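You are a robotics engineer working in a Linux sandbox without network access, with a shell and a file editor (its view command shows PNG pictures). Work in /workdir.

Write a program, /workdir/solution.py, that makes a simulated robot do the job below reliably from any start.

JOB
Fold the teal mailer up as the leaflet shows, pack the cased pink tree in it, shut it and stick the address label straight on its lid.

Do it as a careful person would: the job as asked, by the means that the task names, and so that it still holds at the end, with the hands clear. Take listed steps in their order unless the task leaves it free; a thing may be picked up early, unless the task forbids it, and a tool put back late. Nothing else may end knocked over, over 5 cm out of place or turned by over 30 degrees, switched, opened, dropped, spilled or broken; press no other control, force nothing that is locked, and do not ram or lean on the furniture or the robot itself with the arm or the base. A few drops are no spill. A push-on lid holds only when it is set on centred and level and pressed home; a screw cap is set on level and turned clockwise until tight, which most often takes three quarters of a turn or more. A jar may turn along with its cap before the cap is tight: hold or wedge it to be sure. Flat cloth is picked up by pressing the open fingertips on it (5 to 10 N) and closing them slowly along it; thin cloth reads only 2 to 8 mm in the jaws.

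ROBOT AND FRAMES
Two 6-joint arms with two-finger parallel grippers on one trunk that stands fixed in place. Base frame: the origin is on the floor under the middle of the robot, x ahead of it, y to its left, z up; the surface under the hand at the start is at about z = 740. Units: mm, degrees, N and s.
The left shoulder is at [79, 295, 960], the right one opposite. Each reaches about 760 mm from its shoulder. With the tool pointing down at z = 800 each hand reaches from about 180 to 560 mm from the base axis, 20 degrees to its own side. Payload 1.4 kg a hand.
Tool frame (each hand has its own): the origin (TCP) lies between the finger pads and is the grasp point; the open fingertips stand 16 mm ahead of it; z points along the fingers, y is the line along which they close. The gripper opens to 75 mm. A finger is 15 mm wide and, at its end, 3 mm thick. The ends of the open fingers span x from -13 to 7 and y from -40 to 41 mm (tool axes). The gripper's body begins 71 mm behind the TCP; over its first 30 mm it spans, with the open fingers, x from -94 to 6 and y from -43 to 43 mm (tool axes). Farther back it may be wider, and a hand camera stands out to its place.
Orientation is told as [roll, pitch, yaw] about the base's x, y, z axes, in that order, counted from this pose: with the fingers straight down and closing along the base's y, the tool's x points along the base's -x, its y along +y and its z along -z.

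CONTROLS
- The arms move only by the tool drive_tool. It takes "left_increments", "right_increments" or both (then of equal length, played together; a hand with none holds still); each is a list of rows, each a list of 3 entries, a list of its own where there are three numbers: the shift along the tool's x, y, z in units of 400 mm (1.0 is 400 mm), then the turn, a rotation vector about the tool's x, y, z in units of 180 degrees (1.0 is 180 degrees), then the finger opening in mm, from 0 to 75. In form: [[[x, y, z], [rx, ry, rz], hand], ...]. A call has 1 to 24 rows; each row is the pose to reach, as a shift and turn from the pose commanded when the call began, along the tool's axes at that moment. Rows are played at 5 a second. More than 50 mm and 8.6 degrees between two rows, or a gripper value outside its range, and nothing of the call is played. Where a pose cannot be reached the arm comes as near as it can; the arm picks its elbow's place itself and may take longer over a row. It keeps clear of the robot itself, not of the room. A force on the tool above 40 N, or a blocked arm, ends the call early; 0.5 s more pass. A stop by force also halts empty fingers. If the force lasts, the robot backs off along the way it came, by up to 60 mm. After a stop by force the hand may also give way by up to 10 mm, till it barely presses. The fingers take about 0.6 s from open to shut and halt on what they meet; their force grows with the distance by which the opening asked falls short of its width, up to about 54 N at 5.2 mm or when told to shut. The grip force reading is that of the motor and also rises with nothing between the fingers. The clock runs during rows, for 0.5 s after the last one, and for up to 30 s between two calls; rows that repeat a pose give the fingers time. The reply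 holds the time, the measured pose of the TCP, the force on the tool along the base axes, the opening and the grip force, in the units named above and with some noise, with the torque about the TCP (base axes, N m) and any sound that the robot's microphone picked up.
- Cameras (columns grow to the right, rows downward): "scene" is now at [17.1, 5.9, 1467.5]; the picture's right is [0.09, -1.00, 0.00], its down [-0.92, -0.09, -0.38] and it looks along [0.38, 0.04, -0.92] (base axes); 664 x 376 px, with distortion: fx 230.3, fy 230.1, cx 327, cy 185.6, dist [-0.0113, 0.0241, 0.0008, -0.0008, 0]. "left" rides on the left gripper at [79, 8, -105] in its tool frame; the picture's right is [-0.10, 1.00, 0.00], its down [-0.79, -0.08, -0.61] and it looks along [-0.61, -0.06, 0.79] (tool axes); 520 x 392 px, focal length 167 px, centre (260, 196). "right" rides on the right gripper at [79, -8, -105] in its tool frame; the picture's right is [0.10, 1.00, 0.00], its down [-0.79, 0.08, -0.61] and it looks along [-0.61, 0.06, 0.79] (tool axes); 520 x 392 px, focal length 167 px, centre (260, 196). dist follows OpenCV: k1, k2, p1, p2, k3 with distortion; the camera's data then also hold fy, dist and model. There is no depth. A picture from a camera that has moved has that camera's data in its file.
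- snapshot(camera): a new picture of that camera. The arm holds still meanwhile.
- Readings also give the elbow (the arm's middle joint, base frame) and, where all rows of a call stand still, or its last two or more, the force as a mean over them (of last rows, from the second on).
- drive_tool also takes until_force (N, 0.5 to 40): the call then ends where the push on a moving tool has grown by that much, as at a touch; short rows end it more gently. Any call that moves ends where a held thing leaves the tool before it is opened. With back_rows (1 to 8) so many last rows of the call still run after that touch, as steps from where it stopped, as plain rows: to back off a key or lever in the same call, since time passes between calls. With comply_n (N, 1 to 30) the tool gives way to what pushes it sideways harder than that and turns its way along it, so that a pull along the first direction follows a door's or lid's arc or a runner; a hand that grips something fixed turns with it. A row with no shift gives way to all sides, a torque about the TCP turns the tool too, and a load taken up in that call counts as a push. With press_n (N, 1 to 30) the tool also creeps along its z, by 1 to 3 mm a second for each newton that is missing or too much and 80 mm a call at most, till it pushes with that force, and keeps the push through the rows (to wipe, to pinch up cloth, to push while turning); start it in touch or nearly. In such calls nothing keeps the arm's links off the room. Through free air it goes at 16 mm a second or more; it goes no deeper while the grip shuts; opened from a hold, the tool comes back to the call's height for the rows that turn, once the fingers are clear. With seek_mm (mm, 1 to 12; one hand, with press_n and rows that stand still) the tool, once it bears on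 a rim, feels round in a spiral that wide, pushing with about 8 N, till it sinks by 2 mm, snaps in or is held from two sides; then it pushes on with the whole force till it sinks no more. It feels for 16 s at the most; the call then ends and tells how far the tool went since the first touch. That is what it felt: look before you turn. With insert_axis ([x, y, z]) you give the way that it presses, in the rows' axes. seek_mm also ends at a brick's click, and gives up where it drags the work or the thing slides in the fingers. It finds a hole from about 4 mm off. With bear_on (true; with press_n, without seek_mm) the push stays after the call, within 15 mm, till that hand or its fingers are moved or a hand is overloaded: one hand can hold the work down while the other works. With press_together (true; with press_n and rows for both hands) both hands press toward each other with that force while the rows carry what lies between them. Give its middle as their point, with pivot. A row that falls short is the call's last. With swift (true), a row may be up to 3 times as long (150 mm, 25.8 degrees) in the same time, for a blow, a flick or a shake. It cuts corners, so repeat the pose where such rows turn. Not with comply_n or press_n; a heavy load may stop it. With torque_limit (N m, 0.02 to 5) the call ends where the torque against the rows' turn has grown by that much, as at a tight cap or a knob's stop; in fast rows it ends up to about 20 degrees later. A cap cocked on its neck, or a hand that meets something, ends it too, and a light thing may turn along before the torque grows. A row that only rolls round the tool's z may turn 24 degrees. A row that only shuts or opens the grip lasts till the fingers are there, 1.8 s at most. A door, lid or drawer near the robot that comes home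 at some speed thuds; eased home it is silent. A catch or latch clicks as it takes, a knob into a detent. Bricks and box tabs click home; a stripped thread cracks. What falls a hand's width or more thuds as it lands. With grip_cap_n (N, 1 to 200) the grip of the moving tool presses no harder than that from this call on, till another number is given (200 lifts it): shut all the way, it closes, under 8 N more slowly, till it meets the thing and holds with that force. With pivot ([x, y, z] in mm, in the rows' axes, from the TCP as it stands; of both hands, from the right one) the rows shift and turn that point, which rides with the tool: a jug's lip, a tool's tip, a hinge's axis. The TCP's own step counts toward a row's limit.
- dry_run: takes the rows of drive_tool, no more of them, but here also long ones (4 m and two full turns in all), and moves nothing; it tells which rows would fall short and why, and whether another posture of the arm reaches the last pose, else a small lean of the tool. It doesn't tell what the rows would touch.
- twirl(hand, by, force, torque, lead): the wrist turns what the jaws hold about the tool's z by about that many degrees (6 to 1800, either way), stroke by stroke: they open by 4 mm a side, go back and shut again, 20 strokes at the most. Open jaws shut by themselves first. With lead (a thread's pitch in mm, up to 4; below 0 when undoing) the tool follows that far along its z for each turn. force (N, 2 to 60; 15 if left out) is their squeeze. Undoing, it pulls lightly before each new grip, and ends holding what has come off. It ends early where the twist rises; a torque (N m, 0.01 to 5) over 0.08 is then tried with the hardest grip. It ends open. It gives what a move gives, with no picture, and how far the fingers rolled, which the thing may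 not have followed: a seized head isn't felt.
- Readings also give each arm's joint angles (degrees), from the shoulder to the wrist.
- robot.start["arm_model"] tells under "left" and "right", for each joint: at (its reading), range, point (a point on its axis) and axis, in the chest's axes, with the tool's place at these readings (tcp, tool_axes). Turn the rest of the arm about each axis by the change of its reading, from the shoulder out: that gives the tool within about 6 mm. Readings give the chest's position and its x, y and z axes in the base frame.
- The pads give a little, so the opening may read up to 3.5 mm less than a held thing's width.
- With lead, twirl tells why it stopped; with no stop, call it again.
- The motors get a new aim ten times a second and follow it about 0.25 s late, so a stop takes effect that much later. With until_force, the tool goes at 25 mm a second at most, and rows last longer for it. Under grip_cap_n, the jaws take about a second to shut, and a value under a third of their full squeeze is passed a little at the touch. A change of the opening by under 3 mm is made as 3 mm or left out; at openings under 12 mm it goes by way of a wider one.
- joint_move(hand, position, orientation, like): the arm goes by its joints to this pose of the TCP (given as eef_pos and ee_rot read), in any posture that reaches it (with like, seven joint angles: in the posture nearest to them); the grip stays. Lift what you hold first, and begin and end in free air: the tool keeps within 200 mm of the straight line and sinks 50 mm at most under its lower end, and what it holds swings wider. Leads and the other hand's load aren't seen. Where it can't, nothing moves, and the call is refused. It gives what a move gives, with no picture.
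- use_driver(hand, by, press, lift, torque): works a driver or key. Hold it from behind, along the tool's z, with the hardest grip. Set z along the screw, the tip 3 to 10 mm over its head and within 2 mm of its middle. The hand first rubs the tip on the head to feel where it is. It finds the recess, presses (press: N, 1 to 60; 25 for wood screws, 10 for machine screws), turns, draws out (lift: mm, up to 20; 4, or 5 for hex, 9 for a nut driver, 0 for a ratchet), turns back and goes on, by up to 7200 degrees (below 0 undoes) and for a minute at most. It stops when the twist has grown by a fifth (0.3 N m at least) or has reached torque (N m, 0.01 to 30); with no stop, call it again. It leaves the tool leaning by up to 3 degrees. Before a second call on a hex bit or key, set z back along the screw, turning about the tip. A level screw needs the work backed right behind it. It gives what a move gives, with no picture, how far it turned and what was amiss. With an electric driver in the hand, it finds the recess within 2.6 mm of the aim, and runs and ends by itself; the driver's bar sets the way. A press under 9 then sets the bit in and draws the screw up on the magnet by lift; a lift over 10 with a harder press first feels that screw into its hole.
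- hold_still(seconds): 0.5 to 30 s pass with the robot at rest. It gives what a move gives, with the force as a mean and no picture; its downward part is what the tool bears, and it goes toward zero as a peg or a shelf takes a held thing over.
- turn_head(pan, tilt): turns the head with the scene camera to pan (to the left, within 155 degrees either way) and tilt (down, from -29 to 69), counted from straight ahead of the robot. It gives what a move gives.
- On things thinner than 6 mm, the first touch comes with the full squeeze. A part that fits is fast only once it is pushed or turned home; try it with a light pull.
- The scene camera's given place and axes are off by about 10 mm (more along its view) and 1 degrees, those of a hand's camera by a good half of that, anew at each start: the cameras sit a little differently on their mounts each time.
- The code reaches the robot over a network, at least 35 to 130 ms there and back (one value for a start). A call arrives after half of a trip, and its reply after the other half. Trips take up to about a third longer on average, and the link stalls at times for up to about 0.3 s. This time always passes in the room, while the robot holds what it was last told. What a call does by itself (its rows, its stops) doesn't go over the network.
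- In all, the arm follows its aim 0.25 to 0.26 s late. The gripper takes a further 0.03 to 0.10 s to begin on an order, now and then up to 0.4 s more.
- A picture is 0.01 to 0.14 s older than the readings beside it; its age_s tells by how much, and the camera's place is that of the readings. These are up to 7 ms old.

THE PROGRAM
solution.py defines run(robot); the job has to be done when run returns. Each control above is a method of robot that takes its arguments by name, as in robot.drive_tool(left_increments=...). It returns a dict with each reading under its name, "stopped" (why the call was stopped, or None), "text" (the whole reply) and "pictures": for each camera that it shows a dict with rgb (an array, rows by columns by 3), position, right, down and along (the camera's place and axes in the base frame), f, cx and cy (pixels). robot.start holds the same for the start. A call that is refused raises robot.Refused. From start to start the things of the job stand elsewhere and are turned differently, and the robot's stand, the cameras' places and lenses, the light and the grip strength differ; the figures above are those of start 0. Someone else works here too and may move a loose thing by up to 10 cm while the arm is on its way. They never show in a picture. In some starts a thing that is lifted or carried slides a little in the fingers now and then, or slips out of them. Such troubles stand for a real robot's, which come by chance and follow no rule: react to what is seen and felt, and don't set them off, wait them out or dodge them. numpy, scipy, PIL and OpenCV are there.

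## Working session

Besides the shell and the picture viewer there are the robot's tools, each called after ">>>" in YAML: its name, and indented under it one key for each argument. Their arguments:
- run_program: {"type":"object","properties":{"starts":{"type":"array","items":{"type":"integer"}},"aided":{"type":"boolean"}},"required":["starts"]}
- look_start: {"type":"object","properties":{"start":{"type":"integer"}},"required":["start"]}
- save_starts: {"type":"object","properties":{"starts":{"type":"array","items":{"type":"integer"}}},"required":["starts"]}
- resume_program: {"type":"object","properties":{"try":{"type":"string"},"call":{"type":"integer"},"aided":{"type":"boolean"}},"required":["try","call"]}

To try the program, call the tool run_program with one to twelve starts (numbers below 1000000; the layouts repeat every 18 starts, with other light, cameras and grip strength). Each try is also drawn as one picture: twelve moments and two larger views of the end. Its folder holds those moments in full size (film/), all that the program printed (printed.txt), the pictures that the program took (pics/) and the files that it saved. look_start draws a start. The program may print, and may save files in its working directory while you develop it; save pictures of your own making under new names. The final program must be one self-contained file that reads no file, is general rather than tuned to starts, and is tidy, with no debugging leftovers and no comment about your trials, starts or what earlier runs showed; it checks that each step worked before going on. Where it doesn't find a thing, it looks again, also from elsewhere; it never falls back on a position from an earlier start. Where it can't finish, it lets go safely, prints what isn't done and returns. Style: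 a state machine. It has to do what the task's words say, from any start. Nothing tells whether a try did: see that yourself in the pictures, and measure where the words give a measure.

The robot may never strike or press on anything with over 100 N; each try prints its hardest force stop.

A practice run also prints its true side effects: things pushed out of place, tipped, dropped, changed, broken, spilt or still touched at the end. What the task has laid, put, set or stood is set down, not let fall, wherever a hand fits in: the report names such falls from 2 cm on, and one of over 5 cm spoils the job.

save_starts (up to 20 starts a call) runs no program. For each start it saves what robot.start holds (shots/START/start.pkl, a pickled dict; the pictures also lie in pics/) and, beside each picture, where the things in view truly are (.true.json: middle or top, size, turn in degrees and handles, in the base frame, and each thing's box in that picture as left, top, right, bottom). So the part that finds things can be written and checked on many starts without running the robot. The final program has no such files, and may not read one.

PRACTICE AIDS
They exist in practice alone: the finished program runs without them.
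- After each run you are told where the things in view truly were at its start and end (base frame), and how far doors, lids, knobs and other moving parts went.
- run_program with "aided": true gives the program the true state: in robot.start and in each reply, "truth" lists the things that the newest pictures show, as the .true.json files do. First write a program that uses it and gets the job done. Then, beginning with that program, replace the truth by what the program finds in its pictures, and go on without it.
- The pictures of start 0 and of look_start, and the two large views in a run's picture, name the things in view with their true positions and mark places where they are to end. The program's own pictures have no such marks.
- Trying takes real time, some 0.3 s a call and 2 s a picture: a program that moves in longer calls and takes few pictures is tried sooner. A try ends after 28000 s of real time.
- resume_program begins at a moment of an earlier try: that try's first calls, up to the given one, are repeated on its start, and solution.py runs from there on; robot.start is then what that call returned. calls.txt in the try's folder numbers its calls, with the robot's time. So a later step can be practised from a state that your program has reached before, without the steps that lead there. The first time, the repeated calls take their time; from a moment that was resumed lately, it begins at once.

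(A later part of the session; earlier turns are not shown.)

```bash
cd /workdir; ls; wc -l src/*.py; ls dev; cat dev/m.sh; cat dev/x9.py
```

```text
dev
pics
runs
shots
solution.py
src
start0
w
  204 src/a_geom.py
  100 src/b_mailer.py
  254 src/c_sight.py
  103 src/d_belief.py
  168 src/dd_room.py
  302 src/e_body.py
  163 src/f_plan.py
  149 src/g_paths.py
  183 src/h_hands.py
   67 src/i_case.py
  112 src/j_mover.py
 1805 total
__pycache__
crop.py
ex.py
exp_calib.py
h.py
kin.py
lib0.py
m.sh
model.py
mont.py
see.py
show.sh
t1.py
t10.py
t11.py
t12.py
t13.py
t14.py
t15.py
t16.py
t17.py
t18.py
t19.py
t2.py
t20.py
t21.py
t22.py
t23.py
t24.py
t25.py
t26.py
t3.py
t4.py
t5.py
t6.py
t7.py
t8.py
t9.py
top.py
vis0.py
x1.py
x10.py
x2.py
x3.py
x4.py
x5.py
x6.py
x7.py
x8.py
x9.py
#!/bin/bash
# run a module on the mock robot and make it the program
mkdir -p /tmp/mock; cd /tmp/mock; python3 -c "
import sys; sys.path.insert(0,'/workdir/dev')
import h,$1
h.sol('$1'); $1.run(h.Mock()); print('mock ok')" 2>&1 | ${2:-grep -v -E "tip|est"} | tail -${3:-15}
from ex import *
def run(robot):
    b=old(robot,'055',580); VERB[0]=0; B=b.belief; CAMS[:]=['scene','right']; ONLY[:]='front back Lfear Lbear Louter Ltop Linner'.split(); h='right'; D=np.array([0,0,-1.])
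    for n,a in dict(left_outer=90,left_top=58,left_inner=122,front=82,back=77,left_front_ear=90,left_back_ear=90).items(): B.expect_fold(n.replace('_',' '),a,2)
    B.expect_box(B.box@shift(6,0,0)@spin(0,0,-1.5),2,1)
    b.let_go(h); b.grip('left',5,grip_cap_n=8)
    p=hold_path(B.folds,[(x,83,64) for x in (30,38,46,-40,-48)],('left outer','left top','left inner','left back ear','left front ear'),press=20,lean=62)
    pl=plan(b,h,p,side='left')
    b.approach(pl); b.follow(pl,1,2,pace=8); VERB[0]=2
    for f in (4,8,12,16,20,24):
        b.bear(h,f); b.wait(1); b.lag(h,D)
    b.grip('left',20,grip_cap_n=200); b.lag(h,D); b.let_go(h); b.lag(h,D); b.grip('left',60); b.lag(h,D)
    mark(b,'end')
```

```bash
cd /workdir; cat src/a_geom.py src/b_mailer.py
```

```text
import numpy as np
from scipy.spatial.transform import Rotation

# ---------------------------------------------------------------------------
# Poses: 4 x 4 matrices in mm and degrees; every function takes stacks of them
# ---------------------------------------------------------------------------

TABLE = 740.0
DOWN = np.diag([-1.0, 1.0, -1.0, 1.0])


def vec(*parts):
    return np.stack(np.broadcast_arrays(*parts), -1).astype(float)


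def norm(v):
    return np.linalg.norm(v, axis=-1)


def unit(v):
    return v / np.maximum(norm(v), 1e-9)[..., None]


def sind(a):
    return np.sin(np.radians(a))


def cosd(a):
    return np.cos(np.radians(a))


def atand(y, x):
    return np.degrees(np.arctan2(y, x))


def wrap(a, period=360):
    return (a + period / 2) % period - period / 2


def shift(*p):
    p = np.asarray(p[0], float) if len(p) == 1 else vec(*p)
    M = np.tile(np.eye(4), p.shape[:-1] + (1, 1))
    M[..., :3, 3] = p
    return M


def spin(*v):
    """Turn by a rotation vector."""
    v = np.asarray(v[0], float) if len(v) == 1 else vec(*v)
    M = shift(0 * v)
    if v.size:
        M[..., :3, :3] = Rotation.from_rotvec(np.radians(v).reshape(-1, 3)).as_matrix().reshape(v.shape + (3,))
    return M


def rotvec(M):
    v = Rotation.from_matrix(M[..., :3, :3].reshape(-1, 3, 3)).as_rotvec(degrees=True)
    return v.reshape(M.shape[:-2] + (3,))


def nudge(d, about=(0, 0, 0)):
    """Shift by d[:3] and turn by d[3:6] about a point."""
    return shift(d[..., :3] + about) @ spin(d[..., 3:6]) @ shift(-np.asarray(about, float))


def inv(M):
    return np.linalg.inv(M)


def apply(M, p):
    return np.einsum('...ij,...j->...i', M[..., :3, :3], np.asarray(p, float)) + M[..., :3, 3]


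def carry(M, points):
    """Every point by every pose."""
    return points @ np.swapaxes(M[..., :3, :3], -1, -2) + M[..., None, :3, 3]


def blend(A, B, t):
    t = np.asarray(t, float)[..., None]
    return shift(t * (B[:3, 3] - A[:3, 3])) @ A @ spin(t * rotvec(inv(A) @ B))


def on_table(x, y, yaw):
    return shift(x, y, TABLE) @ spin(0, 0, yaw)


def spot(M):
    """x, y and yaw of a pose."""
    return vec(M[..., 0, 3], M[..., 1, 3], atand(M[..., 1, 0], M[..., 0, 0]))


# ---------------------------------------------------------------------------
# The arms
# ---------------------------------------------------------------------------

SIDE = {'left': 1, 'right': -1}
HAND = {1: 'left', -1: 'right'}
OTHER = {'left': 'right', 'right': 'left'}
Q_MIN = np.array([-148, -88, 2, -88, 2, -118.0])
Q_MAX = np.array([173, 118, 175, 88, 178, 118.0])
STIFFNESS = np.array([75, 75, 77, 10.5, 10.8, 10.5])     # N m / rad of the motors
FLEX = np.array([0, 0.05, 0.06, 0.15, 0.3, 0.1])        # degrees / N m behind the encoders
FRICTION = np.array([0.08, 0.25, 0.18, 0.1, 0.12, 0.1])  # degrees that a joint trails
MASSES = [(1.2, (0, 0, 140)), (1.0, (130, 0, 50)), (0.45, (20, 0, -50)), (0.4, (0, 0, -30)),
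          (0.55, (-35, 0, -75))]
UPPER_ARM, FOREARM, FOREARM_RISE = 264.0, np.hypot(245, 60), atand(60, 245)
WRIST_CENTRE = np.array([-44, 0, -166.3])


def shoulder(hand):
    return np.array([60, 300 * SIDE[hand], 960.0])


def links(hand, q):
    """Frames of the upper arm, the forearm, the two wrist links and the tool."""
    s, q = SIDE[hand], np.moveaxis(q, -1, 0)
    upper = shift(shoulder(hand)) @ spin(0, 0, -s * q[0]) @ shift(20, 0, 0) @ spin(0, q[1], 0)
    fore = upper @ shift(0, 0, UPPER_ARM) @ spin(0, q[2] - 90, 0)
    wrist = fore @ shift(245, 0, 60) @ spin(0, q[3] - 90, 0)
    yoke = wrist @ shift(0, 0, -74) @ spin(s * (q[4] - 90), 0, 0)
    return upper, fore, wrist, yoke, yoke @ spin(0, 0, s * q[5]) @ DOWN @ shift(-WRIST_CENTRE)


def forward(hand, q):
    return links(hand, q)[-1]


def inverse(hand, M):
    """Joint angles for a tool pose; far outside their range where there are none."""
    w = apply(M, WRIST_CENTRE) - shoulder(hand)
    heading = atand(w[..., 1], w[..., 0])
    R = spin(0, 0, -heading) @ M @ DOWN
    pitch, twist = atand(R[..., 0, 2], R[..., 2, 2]), atand(R[..., 1, 0], R[..., 1, 1])
    roll = -np.degrees(np.arcsin(np.clip(R[..., 1, 2], -1, 1)))
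    out, up = norm(w[..., :2]) - 20 + 74 * sind(pitch), w[..., 2] + 74 * cosd(pitch)
    span = np.hypot(out, up)
    k = (UPPER_ARM ** 2 + span ** 2 - FOREARM ** 2) / (2 * UPPER_ARM * span)
    lift = atand(out, up) - np.degrees(np.arccos(np.clip(k, -1, 1)))
    droop = FOREARM_RISE - atand(up - UPPER_ARM * cosd(lift), out - UPPER_ARM * sind(lift))
    elbow = droop - lift + 90 - 500 * np.maximum(k - 1, 0)
    s = SIDE[hand]
    return vec(-s * heading, lift, elbow, pitch - droop + 90, 90 + s * roll, s * twist)


def joint_margin(q):
    """Degrees to the nearest joint limit; a stretched elbow counts as one."""
    stretch = (q[..., 2] - FOREARM_RISE - 12) / 2
    return np.minimum(np.minimum(q - Q_MIN, Q_MAX - q).min(-1), stretch)


def levers(hand, q, point, count=6):
    """Metres that a point moves per radian of each joint."""
    s = SIDE[hand]
    F = links(hand, q)
    axes = [np.array([0, 0, -s]), F[0][..., :3, 1], F[1][..., :3, 1], F[2][..., :3, 1],
            s * F[3][..., :3, 0], s * F[3][..., :3, 2]]
    origins = [shoulder(hand)] + [F[i][..., :3, 3] for i in (0, 1, 2, 3, 3)]
    return np.stack([np.cross(a, point - o) * (i < count) / 1000
                     for i, (a, o) in enumerate(zip(axes, origins))], -2)


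def weight_torque(hand, q):
    return sum(9.81 * mass * levers(hand, q, apply(F, centre), i + 2)[..., 2]
               for i, (F, (mass, centre)) in enumerate(zip(links(hand, q), MASSES)))


# Points of the tool: the middle of the shut fingertips, their corner on the camera's side, and the pads' middle.
TIP, HEEL, PAD = np.array([-1, 0, 16.0]), np.array([5, 0, 16.0]), np.array([-5, 0, 0.0])


def posed(point, yaw=0, pitch=0, roll=0, at=TIP):
    """Tool pose with its point `at` on `point`. Unturned, the fingers point down and close along y
    with the camera toward -x; pitch leans the hand toward +x and roll toward -y."""
    return shift(point) @ spin(0, 0, yaw) @ spin(roll, 0, 0) @ spin(0, pitch, 0) @ DOWN @ shift(-at)


FINGER_BALLS = np.array([(x, y, z, r) for z, y, r, xs in (
    (13, 0, 3.5, (3, -5)), (5, 0, 4.5, (2, -7, -14)), (-6, 1, 6, (1, -10, -21)),
    (-19, 3, 8, (0, -14, -27)), (-34, 6, 10, (-2, -20, -37)), (-52, 11, 13, (-4, -24, -44, -64)))
    for x in xs], float)
BODY_BALLS = np.array(
    [(x, y, -74, 15) for x in (-6, -31, -56, -81) for y in (-31, -10, 10, 31)]
    + [(-82, 0, -93, 17)] + [(-44, 0, z, 33) for z in (-105, -135, -165)]
    + [(x, 0, -113, 13) for x in (0, 20, 40, 60)] + [(86, 0, -114, 25)], float)
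ARM_BALLS = [np.array([(0, 0, z, 48) for z in (50, 100, 155, 210, 264)], float),
             np.array([(x, 0, 57, 42) for x in (10, 60, 110, 160, 205)], float),
             np.array([(5, 0, -8, 48), (45, 0, -74, 35), (78, 0, -74, 35)], float)]
FINGERS = 2 * len(FINGER_BALLS)


RADII = np.concatenate([FINGER_BALLS, FINGER_BALLS, BODY_BALLS, *ARM_BALLS])[:, 3]
HAND_BALLS = FINGERS + len(BODY_BALLS)


def hand_balls(M, gap):
    fingers = [carry(M @ shift(0, s * np.asarray(gap) / 2, 0), FINGER_BALLS[:, :3] * (1, s, 1)) for s in (1, -1)]
    return np.concatenate([*fingers, carry(M, BODY_BALLS[:, :3])], -2)


def arm_balls(hand, q, gap):
    """Centres and radii of balls that cover an arm, the fingers first."""
    F = links(hand, q)
    return np.concatenate([hand_balls(F[-1], gap)] + [carry(M, b[:, :3]) for M, b in zip(F, ARM_BALLS)], -2), RADII
import cv2
from a_geom import *

# ---------------------------------------------------------------------------
# The mailer. Its frame lies on the table under the middle of its bottom, x toward the lid.
# ---------------------------------------------------------------------------

CARD, WALL = 2.6, 60.5   # thickness of the card, height of a finished side


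class Panel:
    """A flat piece of card that turns about a crease on its parent; angles count from flat."""

    def __init__(self, name, parent, pivot, axis, outline, holes=()):
        self.name, self.parent = name, parent
        self.pivot, self.axis = np.array([*pivot, CARD / 2]), np.array([*axis, 0.0])
        self.rings = [np.array(ring, float) for ring in (outline, *holes)]
        hull = cv2.convexHull(self.rings[0].astype(np.float32))[:, 0].astype(float)
        step = unit(np.roll(hull, -1, 0) - hull)
        normal = np.c_[step[:, 1], -step[:, 0]]
        self.sides = np.c_[normal, 0 * hull[:, 0], -(normal * hull).sum(1)]
        self.planes = np.vstack([(0, 0, 1, -CARD), (0, 0, -1, 0), self.sides])
        self.corners = np.c_[hull, np.full(len(hull), CARD / 2)]


def cut_blank():
    def both(half):
        return half + [(x, -y) for x, y in half[::-1]]

    def arc(x, y, r, angles):
        return [(x + r * cosd(a), y + r * sind(a)) for a in angles]

    slots = [[(a * 18.6, b * 78.2), (a * 43.3, b * 78.2), (a * 43.3, b * 82.9), (a * 18.6, b * 82.9)]
             for a in (1, -1) for b in (1, -1)]
    notch, round_end = arc(-116.6, 0, 11, (15, 40, 65, 90)), arc(265.5, 54, 17, (90, 67, 45, 22, 0))
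    panels = [
        Panel('bottom', None, (0, 0), (0, 0), both([(-59, 88), (59, 88)]), slots),
        Panel('front', 'bottom', (-59, 0), (0, 1), both(notch + [(-116.6, 84.7), (-59, 84.7)])),
        Panel('back', 'bottom', (59, 0), (0, -1), both([(59, 84.7), (117, 84.7)])),
        Panel('lid', 'back', (117, 0), (0, -1), both([(117, 76.5), (231.5, 76.5)])),
        Panel('tuck', 'lid', (231.5, 0), (0, -1), both([(231.5, 71)] + round_end))]
    ear = [(61.9, 84.7), (61.9, 134), (65.5, 138.1), (98, 138.1), (107.8, 123), (111.8, 112), (114.5, 84.7)]
    wing = [(119, 76.5), (121.7, 87.5), (126.3, 95), (131.5, 100.8), (168, 124.9), (207.6, 124.7), (224.6, 76.5)]
    for side, s in SIDE.items():
        for name, parent, crease, outline in (
                ('front ear', 'front', 84.7, [(-x, y) for x, y in ear]),
                ('back ear', 'back', 84.7, ear),
                ('outer', 'bottom', 88.2, [(-59.2, 88), (-59.2, 145.5), (59.2, 145.5), (59.2, 88)]),
                ('top', f'{side} outer', 146.1, [(-55.3, 145.5), (-55.3, 152.5), (55.3, 152.5), (55.3, 145.5)]),
                ('inner', f'{side} top', 153, [(-55.3, 152.5), (-52.5, 208.5), (52.5, 208.5), (55.3, 152.5)]),
                ('wing', 'lid', 76.5, wing)):
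            panels.append(Panel(f'{side} {name}', parent, (0, s * crease), (s, 0),
                                [(x, s * y) for x, y in outline]))
    return panels


PANELS = cut_blank()
INDEX = {panel.name: i for i, panel in enumerate(PANELS)}
RIDES_ON = np.eye(len(PANELS), dtype=bool)
for _i, _panel in enumerate(PANELS[1:], 1):
    RIDES_ON[_i] |= RIDES_ON[INDEX[_panel.parent]]


def folded(folds):
    """Poses of all panels, each from its place in the flat blank, for these crease angles."""
    own = (shift([p.pivot for p in PANELS]) @ spin(np.array([p.axis for p in PANELS]) * folds[:, None])
           @ shift([-p.pivot for p in PANELS]))
    for i, panel in enumerate(PANELS[1:], 1):
        own[i] = own[INDEX[panel.parent]] @ own[i]
    return own


def card_distance(frames, points):
    """Distance from points to each panel, the panels first."""
    result = []
    for panel, M in zip(PANELS, inv(frames)):
        local = apply(M, points)
        beside = (local @ panel.sides[:, :3].T + panel.sides[:, 3]).max(-1)
        above = abs(local[..., 2] - CARD / 2) - CARD / 2
        result.append(np.hypot(np.maximum(beside, 0), np.maximum(above, 0)))
    return np.array(result)


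def rim_samples(step=3.0):
    """Points along the rims of the panels, with their outward normals, panels and rings."""
    rows = []
    for i, panel in enumerate(PANELS):
        for r, ring in enumerate(panel.rings):
            ends = np.roll(ring, -1, 0)
            outward = np.sign((ring[:, 0] * ends[:, 1] - ring[:, 1] * ends[:, 0]).sum()) * (-1 if r else 1)
            for a, b in zip(ring, ends):
                length, t = norm(b - a), unit(b - a)
                count = max(1, int((length - 2) / step))
                for d in (np.arange(count) + 0.5) / count * max(length - 2, 0) + min(1, length / 2):
                    rows.append((*(a + t * d), 0, outward * t[1], -outward * t[0], 0, i, r))
    rows = np.array(rows)
    return rows[:, :3], rows[:, 3:6], rows[:, 6].astype(int), rows[:, 7] > 0


RIM, RIM_NORMAL, RIM_PANEL, RIM_IN_SLOT = rim_samples()
```

```bash
cd /workdir; cat src/c_sight.py src/d_belief.py
```

```text
from scipy.optimize import least_squares
from b_mailer import *

# ---------------------------------------------------------------------------
# Pictures
# ---------------------------------------------------------------------------


class View:
    """A picture with its lens, the pose given for its camera, and its colours balanced."""

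    def __init__(self, picture):
        self.given = shift(picture['position'])
        self.given[:3, :3] = np.c_[picture['right'], picture['down'], picture['along']]
        self.focal = np.array([picture['f'], picture.get('fy', picture['f'])])
        self.centre = np.array([picture['cx'], picture['cy']])
        self.lens = picture.get('dist', (0, 0, 0, 0, 0))
        rgb = np.asarray(picture['rgb'], np.float32)
        self.size = np.array(rgb.shape[1::-1])
        top, spread = rgb.max(2), np.ptp(rgb, axis=2)
        grey = rgb[(spread < 0.3 * top) & (top > 70) & (top < 240)]
        if len(grey) > 2000:
            rgb = rgb / np.median(grey / grey.mean(1, keepdims=True), 0)
        self.rgb, self.light = rgb, rgb.mean(2)
        self.teal = rgb[..., 1:].mean(2) - rgb[..., 0]

    def project(self, camera, points):
        p = apply(inv(camera), points)
        x, y = np.moveaxis(p[..., :2] / np.maximum(p[..., 2:], 1e-3), -1, 0)
        k1, k2, p1, p2, k3 = self.lens
        r = np.minimum(x * x + y * y, 4)
        k = 1 + k1 * r + k2 * r * r + k3 * r ** 3
        return self.centre + self.focal * vec(x * k + 2 * p1 * x * y + p2 * (r + 2 * x * x),
                                              y * k + 2 * p2 * x * y + p1 * (r + 2 * y * y))

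    def shows(self, pixels, border=3):
        return ((pixels > border) & (pixels < self.size - 1 - border)).all(-1)

    def across(self, camera, points, tangents, outward):
        """Pixels of points on a rim, and the rim's outward normals in the picture."""
        u = self.project(camera, points)
        t = unit(self.project(camera, points + 0.1 * tangents) - u)
        n = vec(t[:, 1], -t[:, 0])
        scale = 10 * ((self.project(camera, points + 0.1 * outward) - u) * n).sum(1)
        return u, n * np.sign(scale)[:, None], np.maximum(abs(scale), 1e-3)


def sample(image, pixels):
    pixels = np.clip(pixels, -1e4, 1e4).astype(np.float32)
    return cv2.remap(image, pixels[..., 0], pixels[..., 1], cv2.INTER_LINEAR, borderMode=cv2.BORDER_REPLICATE)


def profiles(image, pixels, normals, offsets):
    """The image along each normal, smoothed along the rim."""
    line = pixels[:, None] + normals[:, None] * offsets[:, None]
    side = vec(-normals[:, 1], normals[:, 0])[:, None]
    return sum(sample(image, line + k * side) for k in (-1, 0, 1)) / 3


def fall(profile):
    """How much a profile of half-pixel steps drops at each of them."""
    drop = np.zeros_like(profile)
    drop[:, 2:-2] = (profile[:, :-4] + profile[:, 1:-3] - profile[:, 3:-1] - profile[:, 4:]) / 2
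    return drop


def peak(values, best, offsets):
    rows, best = np.arange(len(best)), best.clip(1, len(offsets) - 2)
    a, b, c = (values[rows, best + k] for k in (-1, 0, 1))
    return offsets[best] + np.clip(0.25 * (a - c) / np.minimum(a - 2 * b + c, -1e-6), -0.5, 0.5)


# ---------------------------------------------------------------------------
# Where a hand's camera sits, from the outline of its fingers
# ---------------------------------------------------------------------------

FINGER_BACK = np.array([(-53, 23), (-44, 19.5), (-32, 14.7), (-20, 9.7), (-10, 6), (-2, 4.8), (5, 3.6),
                        (12, 2.4), (16, 1.7)]).T
FINGER_SLOPE = np.array([(-32, -43.6), (-20, -35.5), (-10, -29.5), (0, -23), (8, -17.1), (14, -10.6)]).T


def finger_outline(gap):
    """Points on the fingers' outline as the camera sees it, with tangents and outward directions."""
    rows, half = [], 0.52 * gap
    for s in (1, -1):
        for z in np.arange(14, -50, -2.0):
            below, here, above = np.interp([z - 0.5, z, z + 0.5], *FINGER_BACK)
            rows.append([(6 + (16 - z) / 64, s * (half + here), z), (0, s * (below - above), -1), (0, s, 0)])
        rows += 6 * [[(6, s * (half + 0.85), 16), (0, 1, 0), (0, 0, 1)]]
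        if gap > 60:
            rows += [[(np.interp(z, *FINGER_SLOPE), s * half, z), (-1, 0, -1), (-1, 0, 0)]
                     for z in np.arange(10, -30, -2.0)]
            rows += [[(x, s * (half + 23), -62), (1, 0, 0), (0, 0, -1)] for x in np.arange(4, -15, -2.0)]
    return np.array(rows, float).transpose(1, 0, 2)


def fit_mount(nominal, shots):
    """The camera's true pose on the tool, and the share of the outline that agrees with it."""
    def attempt(d):
        for reach in (12, 8, 5, 3, 2, 2):
            offsets, found = np.arange(-reach - 2, reach + 2.1, 0.5), []
            for view, gap in shots:
                points, tangents, outward = finger_outline(gap)
                u, n, _ = view.across(nominal @ nudge(d), points, tangents, outward)
                rise = -fall(profiles(view.light, u, n, offsets))
                edge = u + n * peak(rise, rise.argmax(1), offsets)[:, None]
                found.append((view, points, edge, n, rise.max(1) > 20))

            def misses(d):
                return np.concatenate([np.where(seen, ((view.project(nominal @ nudge(d), p) - edge) * n).sum(1), 9)
                                       for view, p, edge, n, seen in found])

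            d = least_squares(lambda d: np.r_[misses(d), d[3:] / 0.4], d, loss='cauchy',
                              f_scale=max(0.3, reach / 8), max_nfev=12).x
        return np.mean(abs(misses(d)) < 0.7), nominal @ nudge(d)

    share, mount = max((attempt(np.array([0, 0, z, 0, 0, 0.0])) for z in (-12, 0, 12)), key=lambda a: a[0])
    return mount, share


# ---------------------------------------------------------------------------
# Fitting the mailer's rims to a picture
# ---------------------------------------------------------------------------

def ray_entry(planes, eye, rays):
    """Where rays enter a convex body, in ray lengths (inf for a miss), and by which plane."""
    slope = rays @ planes[:, :3].T
    t = -(planes[:, 3] + planes[:, :3] @ eye) / np.where(slope == 0, 1e-12, slope)
    inward, leave = np.where(slope < 0, t, -np.inf), np.where(slope >= 0, t, np.inf).min(1)
    enter = inward.max(1)
    return np.where((enter < leave) & (leave > 0), enter, np.inf), inward.argmax(1)


def first_card(frames, eye, points):
    """Along rays through points: distance (1 at the point), the panel met, and if by a face."""
    depth, which, face = np.full(len(points), np.inf), np.full(len(points), -1), np.zeros(len(points), bool)
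    for i, (panel, M) in enumerate(zip(PANELS, frames)):
        t, plane = ray_entry(panel.planes, apply(inv(M), eye), (points - eye) @ M[:3, :3])
        nearer = t < depth
        depth[nearer], which[nearer], face[nearer] = t[nearer], i, plane[nearer] < 2
    return depth, which, face


def behind_balls(eye, points, centres, radii):
    rays, offsets = unit(points - eye), centres - eye
    outside = norm(offsets) > radii + 8
    offsets, radii = offsets[outside], radii[outside]
    along = rays @ offsets.T
    return ((along > 0) & (along < norm(points - eye)[:, None] + radii)
            & (norm(offsets) ** 2 - along ** 2 < (radii + 2) ** 2)).any(1)


class Rims:
    """The rims of teal faces that a camera, posed in the mailer's frame, ought to show."""

    def __init__(self, view, camera, folds, balls):
        self.view, self.camera, self.frames = view, camera, folded(folds)
        eye = camera[:3, 3]
        height = (apply(inv(self.frames), eye)[:, 2] - CARD / 2)[RIM_PANEL]
        M = self.frames[RIM_PANEL]
        points = apply(M, RIM + vec(0, 0, CARD * (height > 0)))
        outward = np.einsum('nij,nj->ni', M[:, :3, :3], RIM_NORMAL)
        u, n, scale = view.across(camera, points, np.cross(M[:, :3, 2], outward), outward)
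        k = np.flatnonzero(view.shows(u) & (apply(inv(camera), points)[:, 2] > 20) & (scale > 0.16)
                           & (abs(height) > 0.12 * norm(points - eye)))
        k = k[~behind_balls(eye, points[k], *balls)]
        step = outward[k] / scale[k, None]
        _, inner, inner_face = first_card(self.frames, eye, points[k] - 2.2 * step)
        depth, _, outer_face = first_card(self.frames, eye, points[k] + 1.1 * step)
        k = k[(inner == RIM_PANEL[k]) & inner_face & (~outer_face | RIM_IN_SLOT[k] & (scale[k] > 0.5))
              & (depth > 0.97)]
        self.points, self.pixels, self.normals, self.panel = points[k], u[k], n[k], RIM_PANEL[k]

    def jacobian(self, about):
        """Pixels that each sample moves outward as the camera is nudged and the creases turn."""
        slope = vec(*[100 * ((self.view.project(self.camera, self.points + 0.01 * e) - self.pixels)
                             * self.normals).sum(1) for e in np.eye(3)])
        J = np.c_[-slope, -np.radians(np.cross(self.points - about, slope)), np.zeros((len(slope), len(PANELS)))]
        for i, (panel, M) in enumerate(zip(PANELS, self.frames)):
            moment = np.cross(self.points - apply(M, panel.pivot), slope)
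            J[:, 6 + i] = np.radians(moment @ (M[:3, :3] @ panel.axis)) * RIDES_ON[self.panel, i]
        return J

    def search(self, reach):
        """Offsets to the nearest clear step from teal to something else, and where there is one."""
        offsets = np.arange(-np.ceil(reach.max()) - 4, np.ceil(reach.max()) + 4.1, 0.5)
        teal, light = (profiles(image, self.pixels, self.normals, offsets)
                       for image in (self.view.teal, self.view.light))
        drop, inside = fall(teal), np.roll(teal, 4, 1)
        outside = np.minimum(np.roll(teal, -2, 1), np.roll(teal, -4, 1))
        step = ((drop >= np.roll(drop, 1, 1)) & (drop > np.roll(drop, -1, 1)) & (drop > 0.15 * inside)
                & (inside > np.maximum(0.4 * np.roll(light, 4, 1), 8)) & (outside < 0.62 * inside)
                & (abs(offsets) <= reach[:, None]))
        score = step * np.minimum(2 * drop / np.maximum(inside, 1), 1) * np.exp(-1.4 * (offsets / reach[:, None]) ** 2)
        return peak(drop, score.argmax(1), offsets), score.max(1) > 0


class Fit:
    """The change of the camera's pose and of the crease angles that best explains a picture."""

    def __init__(self, view, camera, folds, prior, about, hiders, rounds=9):
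        self.change, self.spread, self.share = np.zeros(len(prior)), prior, 0.0
        self.rims, self.agrees = None, np.zeros(0, bool)
        change, doubt, known = np.zeros(len(prior)), prior, inv(prior)
        for _ in range(rounds):
            moved = nudge(change, about)
            rims = Rims(view, moved @ camera, folds + change[6:], hiders(moved))
            if len(rims.panel) < 10:
                return
            J = rims.jacobian(about + change[:3])
            reach = np.clip(2.5 * np.sqrt(np.einsum('ni,ij,nj->n', J, doubt, J)), 2, 45)
            offset, found = rims.search(reach)
            step = np.zeros(len(prior))
            for narrow in (0.6, 0.36, 0.24, 0.15, 0.12, 0.12):
                width = np.maximum(reach * narrow, 0.6)
                weight = found / (1 + ((offset - J @ step) / width) ** 2) ** 2 / (4 * width ** 2)
                information = (J.T * weight) @ J + known
                step = np.linalg.solve(information, (J.T * weight) @ offset - known @ change)
            change = change + step
            doubt = 3 * inv(information) + 0.3 * doubt
        self.change, self.spread, self.rims = change, inv(information), rims
        self.agrees = found & (abs(offset - J @ step) < 1.2)
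        self.share = self.agrees.mean()

    def support(self, name):
        """How many rim samples of a panel agree with the picture, and how many ought to."""
        own = self.rims.panel == INDEX[name] if self.rims else np.zeros(0, bool)
        return int(self.agrees[own].sum()), int(own.sum())


def top_view(view, camera, image, cells, height=TABLE):
    """An image laid flat on a level plane, and where the picture covers it."""
    pixels = view.project(camera, vec(cells[..., 0], cells[..., 1], height))
    return sample(image, pixels), view.shows(pixels, 1)


def find_blank(view, camera, hidden):
    """Pose of the flat blank: its outline is tried at every place and turn on a top view."""
    cell = 5.0
    cells = vec(*np.meshgrid(np.arange(-150, 1000, cell), np.arange(-650, 650, cell), indexing='ij'))
    share, covered = top_view(view, camera, view.teal / np.maximum(view.light, 20), cells)
    unseen = ~covered | hidden(vec(cells[..., 0], cells[..., 1], TABLE).reshape(-1, 3)).reshape(covered.shape)
    evidence = np.where(unseen, 0, np.where(share > 0.4, 1, -1)).astype(np.float32)
    best = (-np.inf, None)
    for yaw in range(-180, 180, 2):
        stencil = np.zeros((131, 131), np.uint8)
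        for panel in PANELS:
            corners = carry(spin(0, 0, yaw), panel.corners)[:, 1::-1] / cell + 65
            cv2.fillConvexPoly(stencil, np.rint(16 * corners).astype(np.int32), 1, shift=4)
        stencil = 2.0 * stencil - cv2.dilate(stencil, np.ones((7, 7), np.uint8))
        score = cv2.matchTemplate(evidence, stencil.astype(np.float32), cv2.TM_CCORR) / abs(stencil).sum()
        i, j = np.unravel_index(score.argmax(), score.shape)
        best = max(best, (score[i, j], on_table(*cells[i + 65, j + 65], yaw)), key=lambda b: b[0])
    return best
from c_sight import *

# ---------------------------------------------------------------------------
# What is believed about the arms, the cameras and the mailer: one Kalman filter
# ---------------------------------------------------------------------------

PLATE = np.array([(1, 0, 0, -165), (-1, 0, 0, -80), (0, 1, 0, -410), (0, -1, 0, -410), (0, 0, 1, -852),
                  (0, 0, -1, 785)], float)   # the plate that carries both arms


class Belief:
    JOINTS = {'left': slice(0, 6), 'right': slice(6, 12)}
    SEAT = {'left': slice(12, 18), 'right': slice(18, 24)}
    STAND, SCENE, BOX, FOLDS = slice(24, 30), slice(30, 36), slice(36, 42), slice(42, 42 + len(PANELS))

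    def __init__(self):
        sigma = np.r_[2 * [1.5, 1.5, 1.5, 2, 2, 2], 2 * [1.5, 1.5, 1.5, 0.3, 0.3, 0.3], 5, 5, 5, 0.5, 0.7, 0.5,
                      10, 10, 14, 1, 1, 1, 20, 20, 0.1, 0.03, 0.03, 4, np.full(len(PANELS), 0.2)]
        self.x, self.P = np.zeros(len(sigma)), np.diag(sigma ** 2)
        self.x[self.STAND][4] = -0.6
        self.anchor = on_table(0, 0, 0)

    def seat(self, hand, x):
        return nudge(x[..., self.STAND], (60, 0, 960)) @ nudge(x[..., self.SEAT[hand]], shoulder(hand))

    def links_at(self, hand, q, load, x=None):
        """The angles that the links truly have at the readings q."""
        x = self.x if x is None else x
        return q + x[..., self.JOINTS[hand]] - FLEX * (weight_torque(hand, q) + load)

    def tool(self, hand, q, load=0, x=None):
        x = self.x if x is None else x
        return self.seat(hand, x) @ forward(hand, self.links_at(hand, q, load, x))

    def joints(self, hand, M):
        """The readings at which the unloaded tool truly has the pose M."""
        q = inverse(hand, inv(self.seat(hand, self.x)) @ M) - self.x[self.JOINTS[hand]]
        return q + FLEX * weight_torque(hand, q)

    def balls(self, hand, q, gap, load=0):
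        centres, radii = arm_balls(hand, self.links_at(hand, q, load), gap)
        return apply(self.seat(hand, self.x), centres), radii

    def scene(self, given, x=None):
        return given @ nudge((self.x if x is None else x)[..., self.SCENE])

    def box_at(self, x):
        return self.anchor @ nudge(x[..., self.BOX])

    @property
    def box(self):
        return self.box_at(self.x)

    @property
    def folds(self):
        return self.x[self.FOLDS]

    def fold(self, name):
        return self.folds[INDEX[name]]

    def reset(self, index, value, sigma):
        self.x[index], self.P[index, :], self.P[:, index] = value, 0, 0
        self.P[index, index] = np.square(sigma)

    def expect_fold(self, name, angle, sigma):
        self.reset(self.FOLDS.start + INDEX[name], angle, sigma)

    def doubt(self, scale=1.0):
        """Creases that have been bent creep, and the mailer is easily nudged."""
        bent = np.minimum(abs(self.folds), 50)
        bent[INDEX['lid']] = bent[INDEX['back']] / 2
        index = np.r_[self.BOX, self.FOLDS]
        self.P[index, index] += np.square(scale * np.r_[0.15, 0.15, 0, 0, 0, 0.1, 0.1 + bent / 35])

    def expect_box(self, pose=None, slide=0.0, turn=0.0, tilt=0.05):
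        """The mailer may have moved on the table, to about this pose."""
        self.anchor = on_table(*spot(self.box if pose is None else pose))
        index = self.BOX.start + np.arange(6)
        self.x[index] = 0
        self.P[index, index] += np.square([slide, slide, 0, 0, 0, turn])
        self.reset(index[2:5], 0, [0.1 + tilt, tilt, tilt])

    def fit(self, view, camera_at, balls, riding, noise):
        """Fit the mailer to a picture. camera_at(x) is the camera's pose for states x;
        balls hide things, and those marked riding move with the camera."""
        states = self.x + 1e-3 * np.vstack([0 * self.x, np.eye(len(self.x))])
        cameras = inv(self.box_at(states)) @ camera_at(states)
        about = apply(cameras[0], (0, 0, 120))
        moves = cameras[1:] @ inv(cameras[0])
        H = np.c_[1e3 * (apply(moves, about) - about), 1e3 * rotvec(moves), np.eye(len(self.x))[:, self.FOLDS]].T
        prior = H @ self.P @ H.T + np.diag(np.r_[noise, np.full(len(PANELS), 0.2)] ** 2)
        centres = apply(inv(self.box), balls[0])

        def hiders(moved):
            return np.where(riding[:, None], apply(moved, centres), centres), balls[1]

        fit = Fit(view, cameras[0], self.folds, prior, about, hiders)
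        fit.gain, fit.prior = self.P @ H.T @ inv(prior), prior
        return fit

    def accept(self, fit):
        self.x = self.x + fit.gain @ fit.change
        self.P = self.P - fit.gain @ (fit.prior - fit.spread) @ fit.gain.T
```

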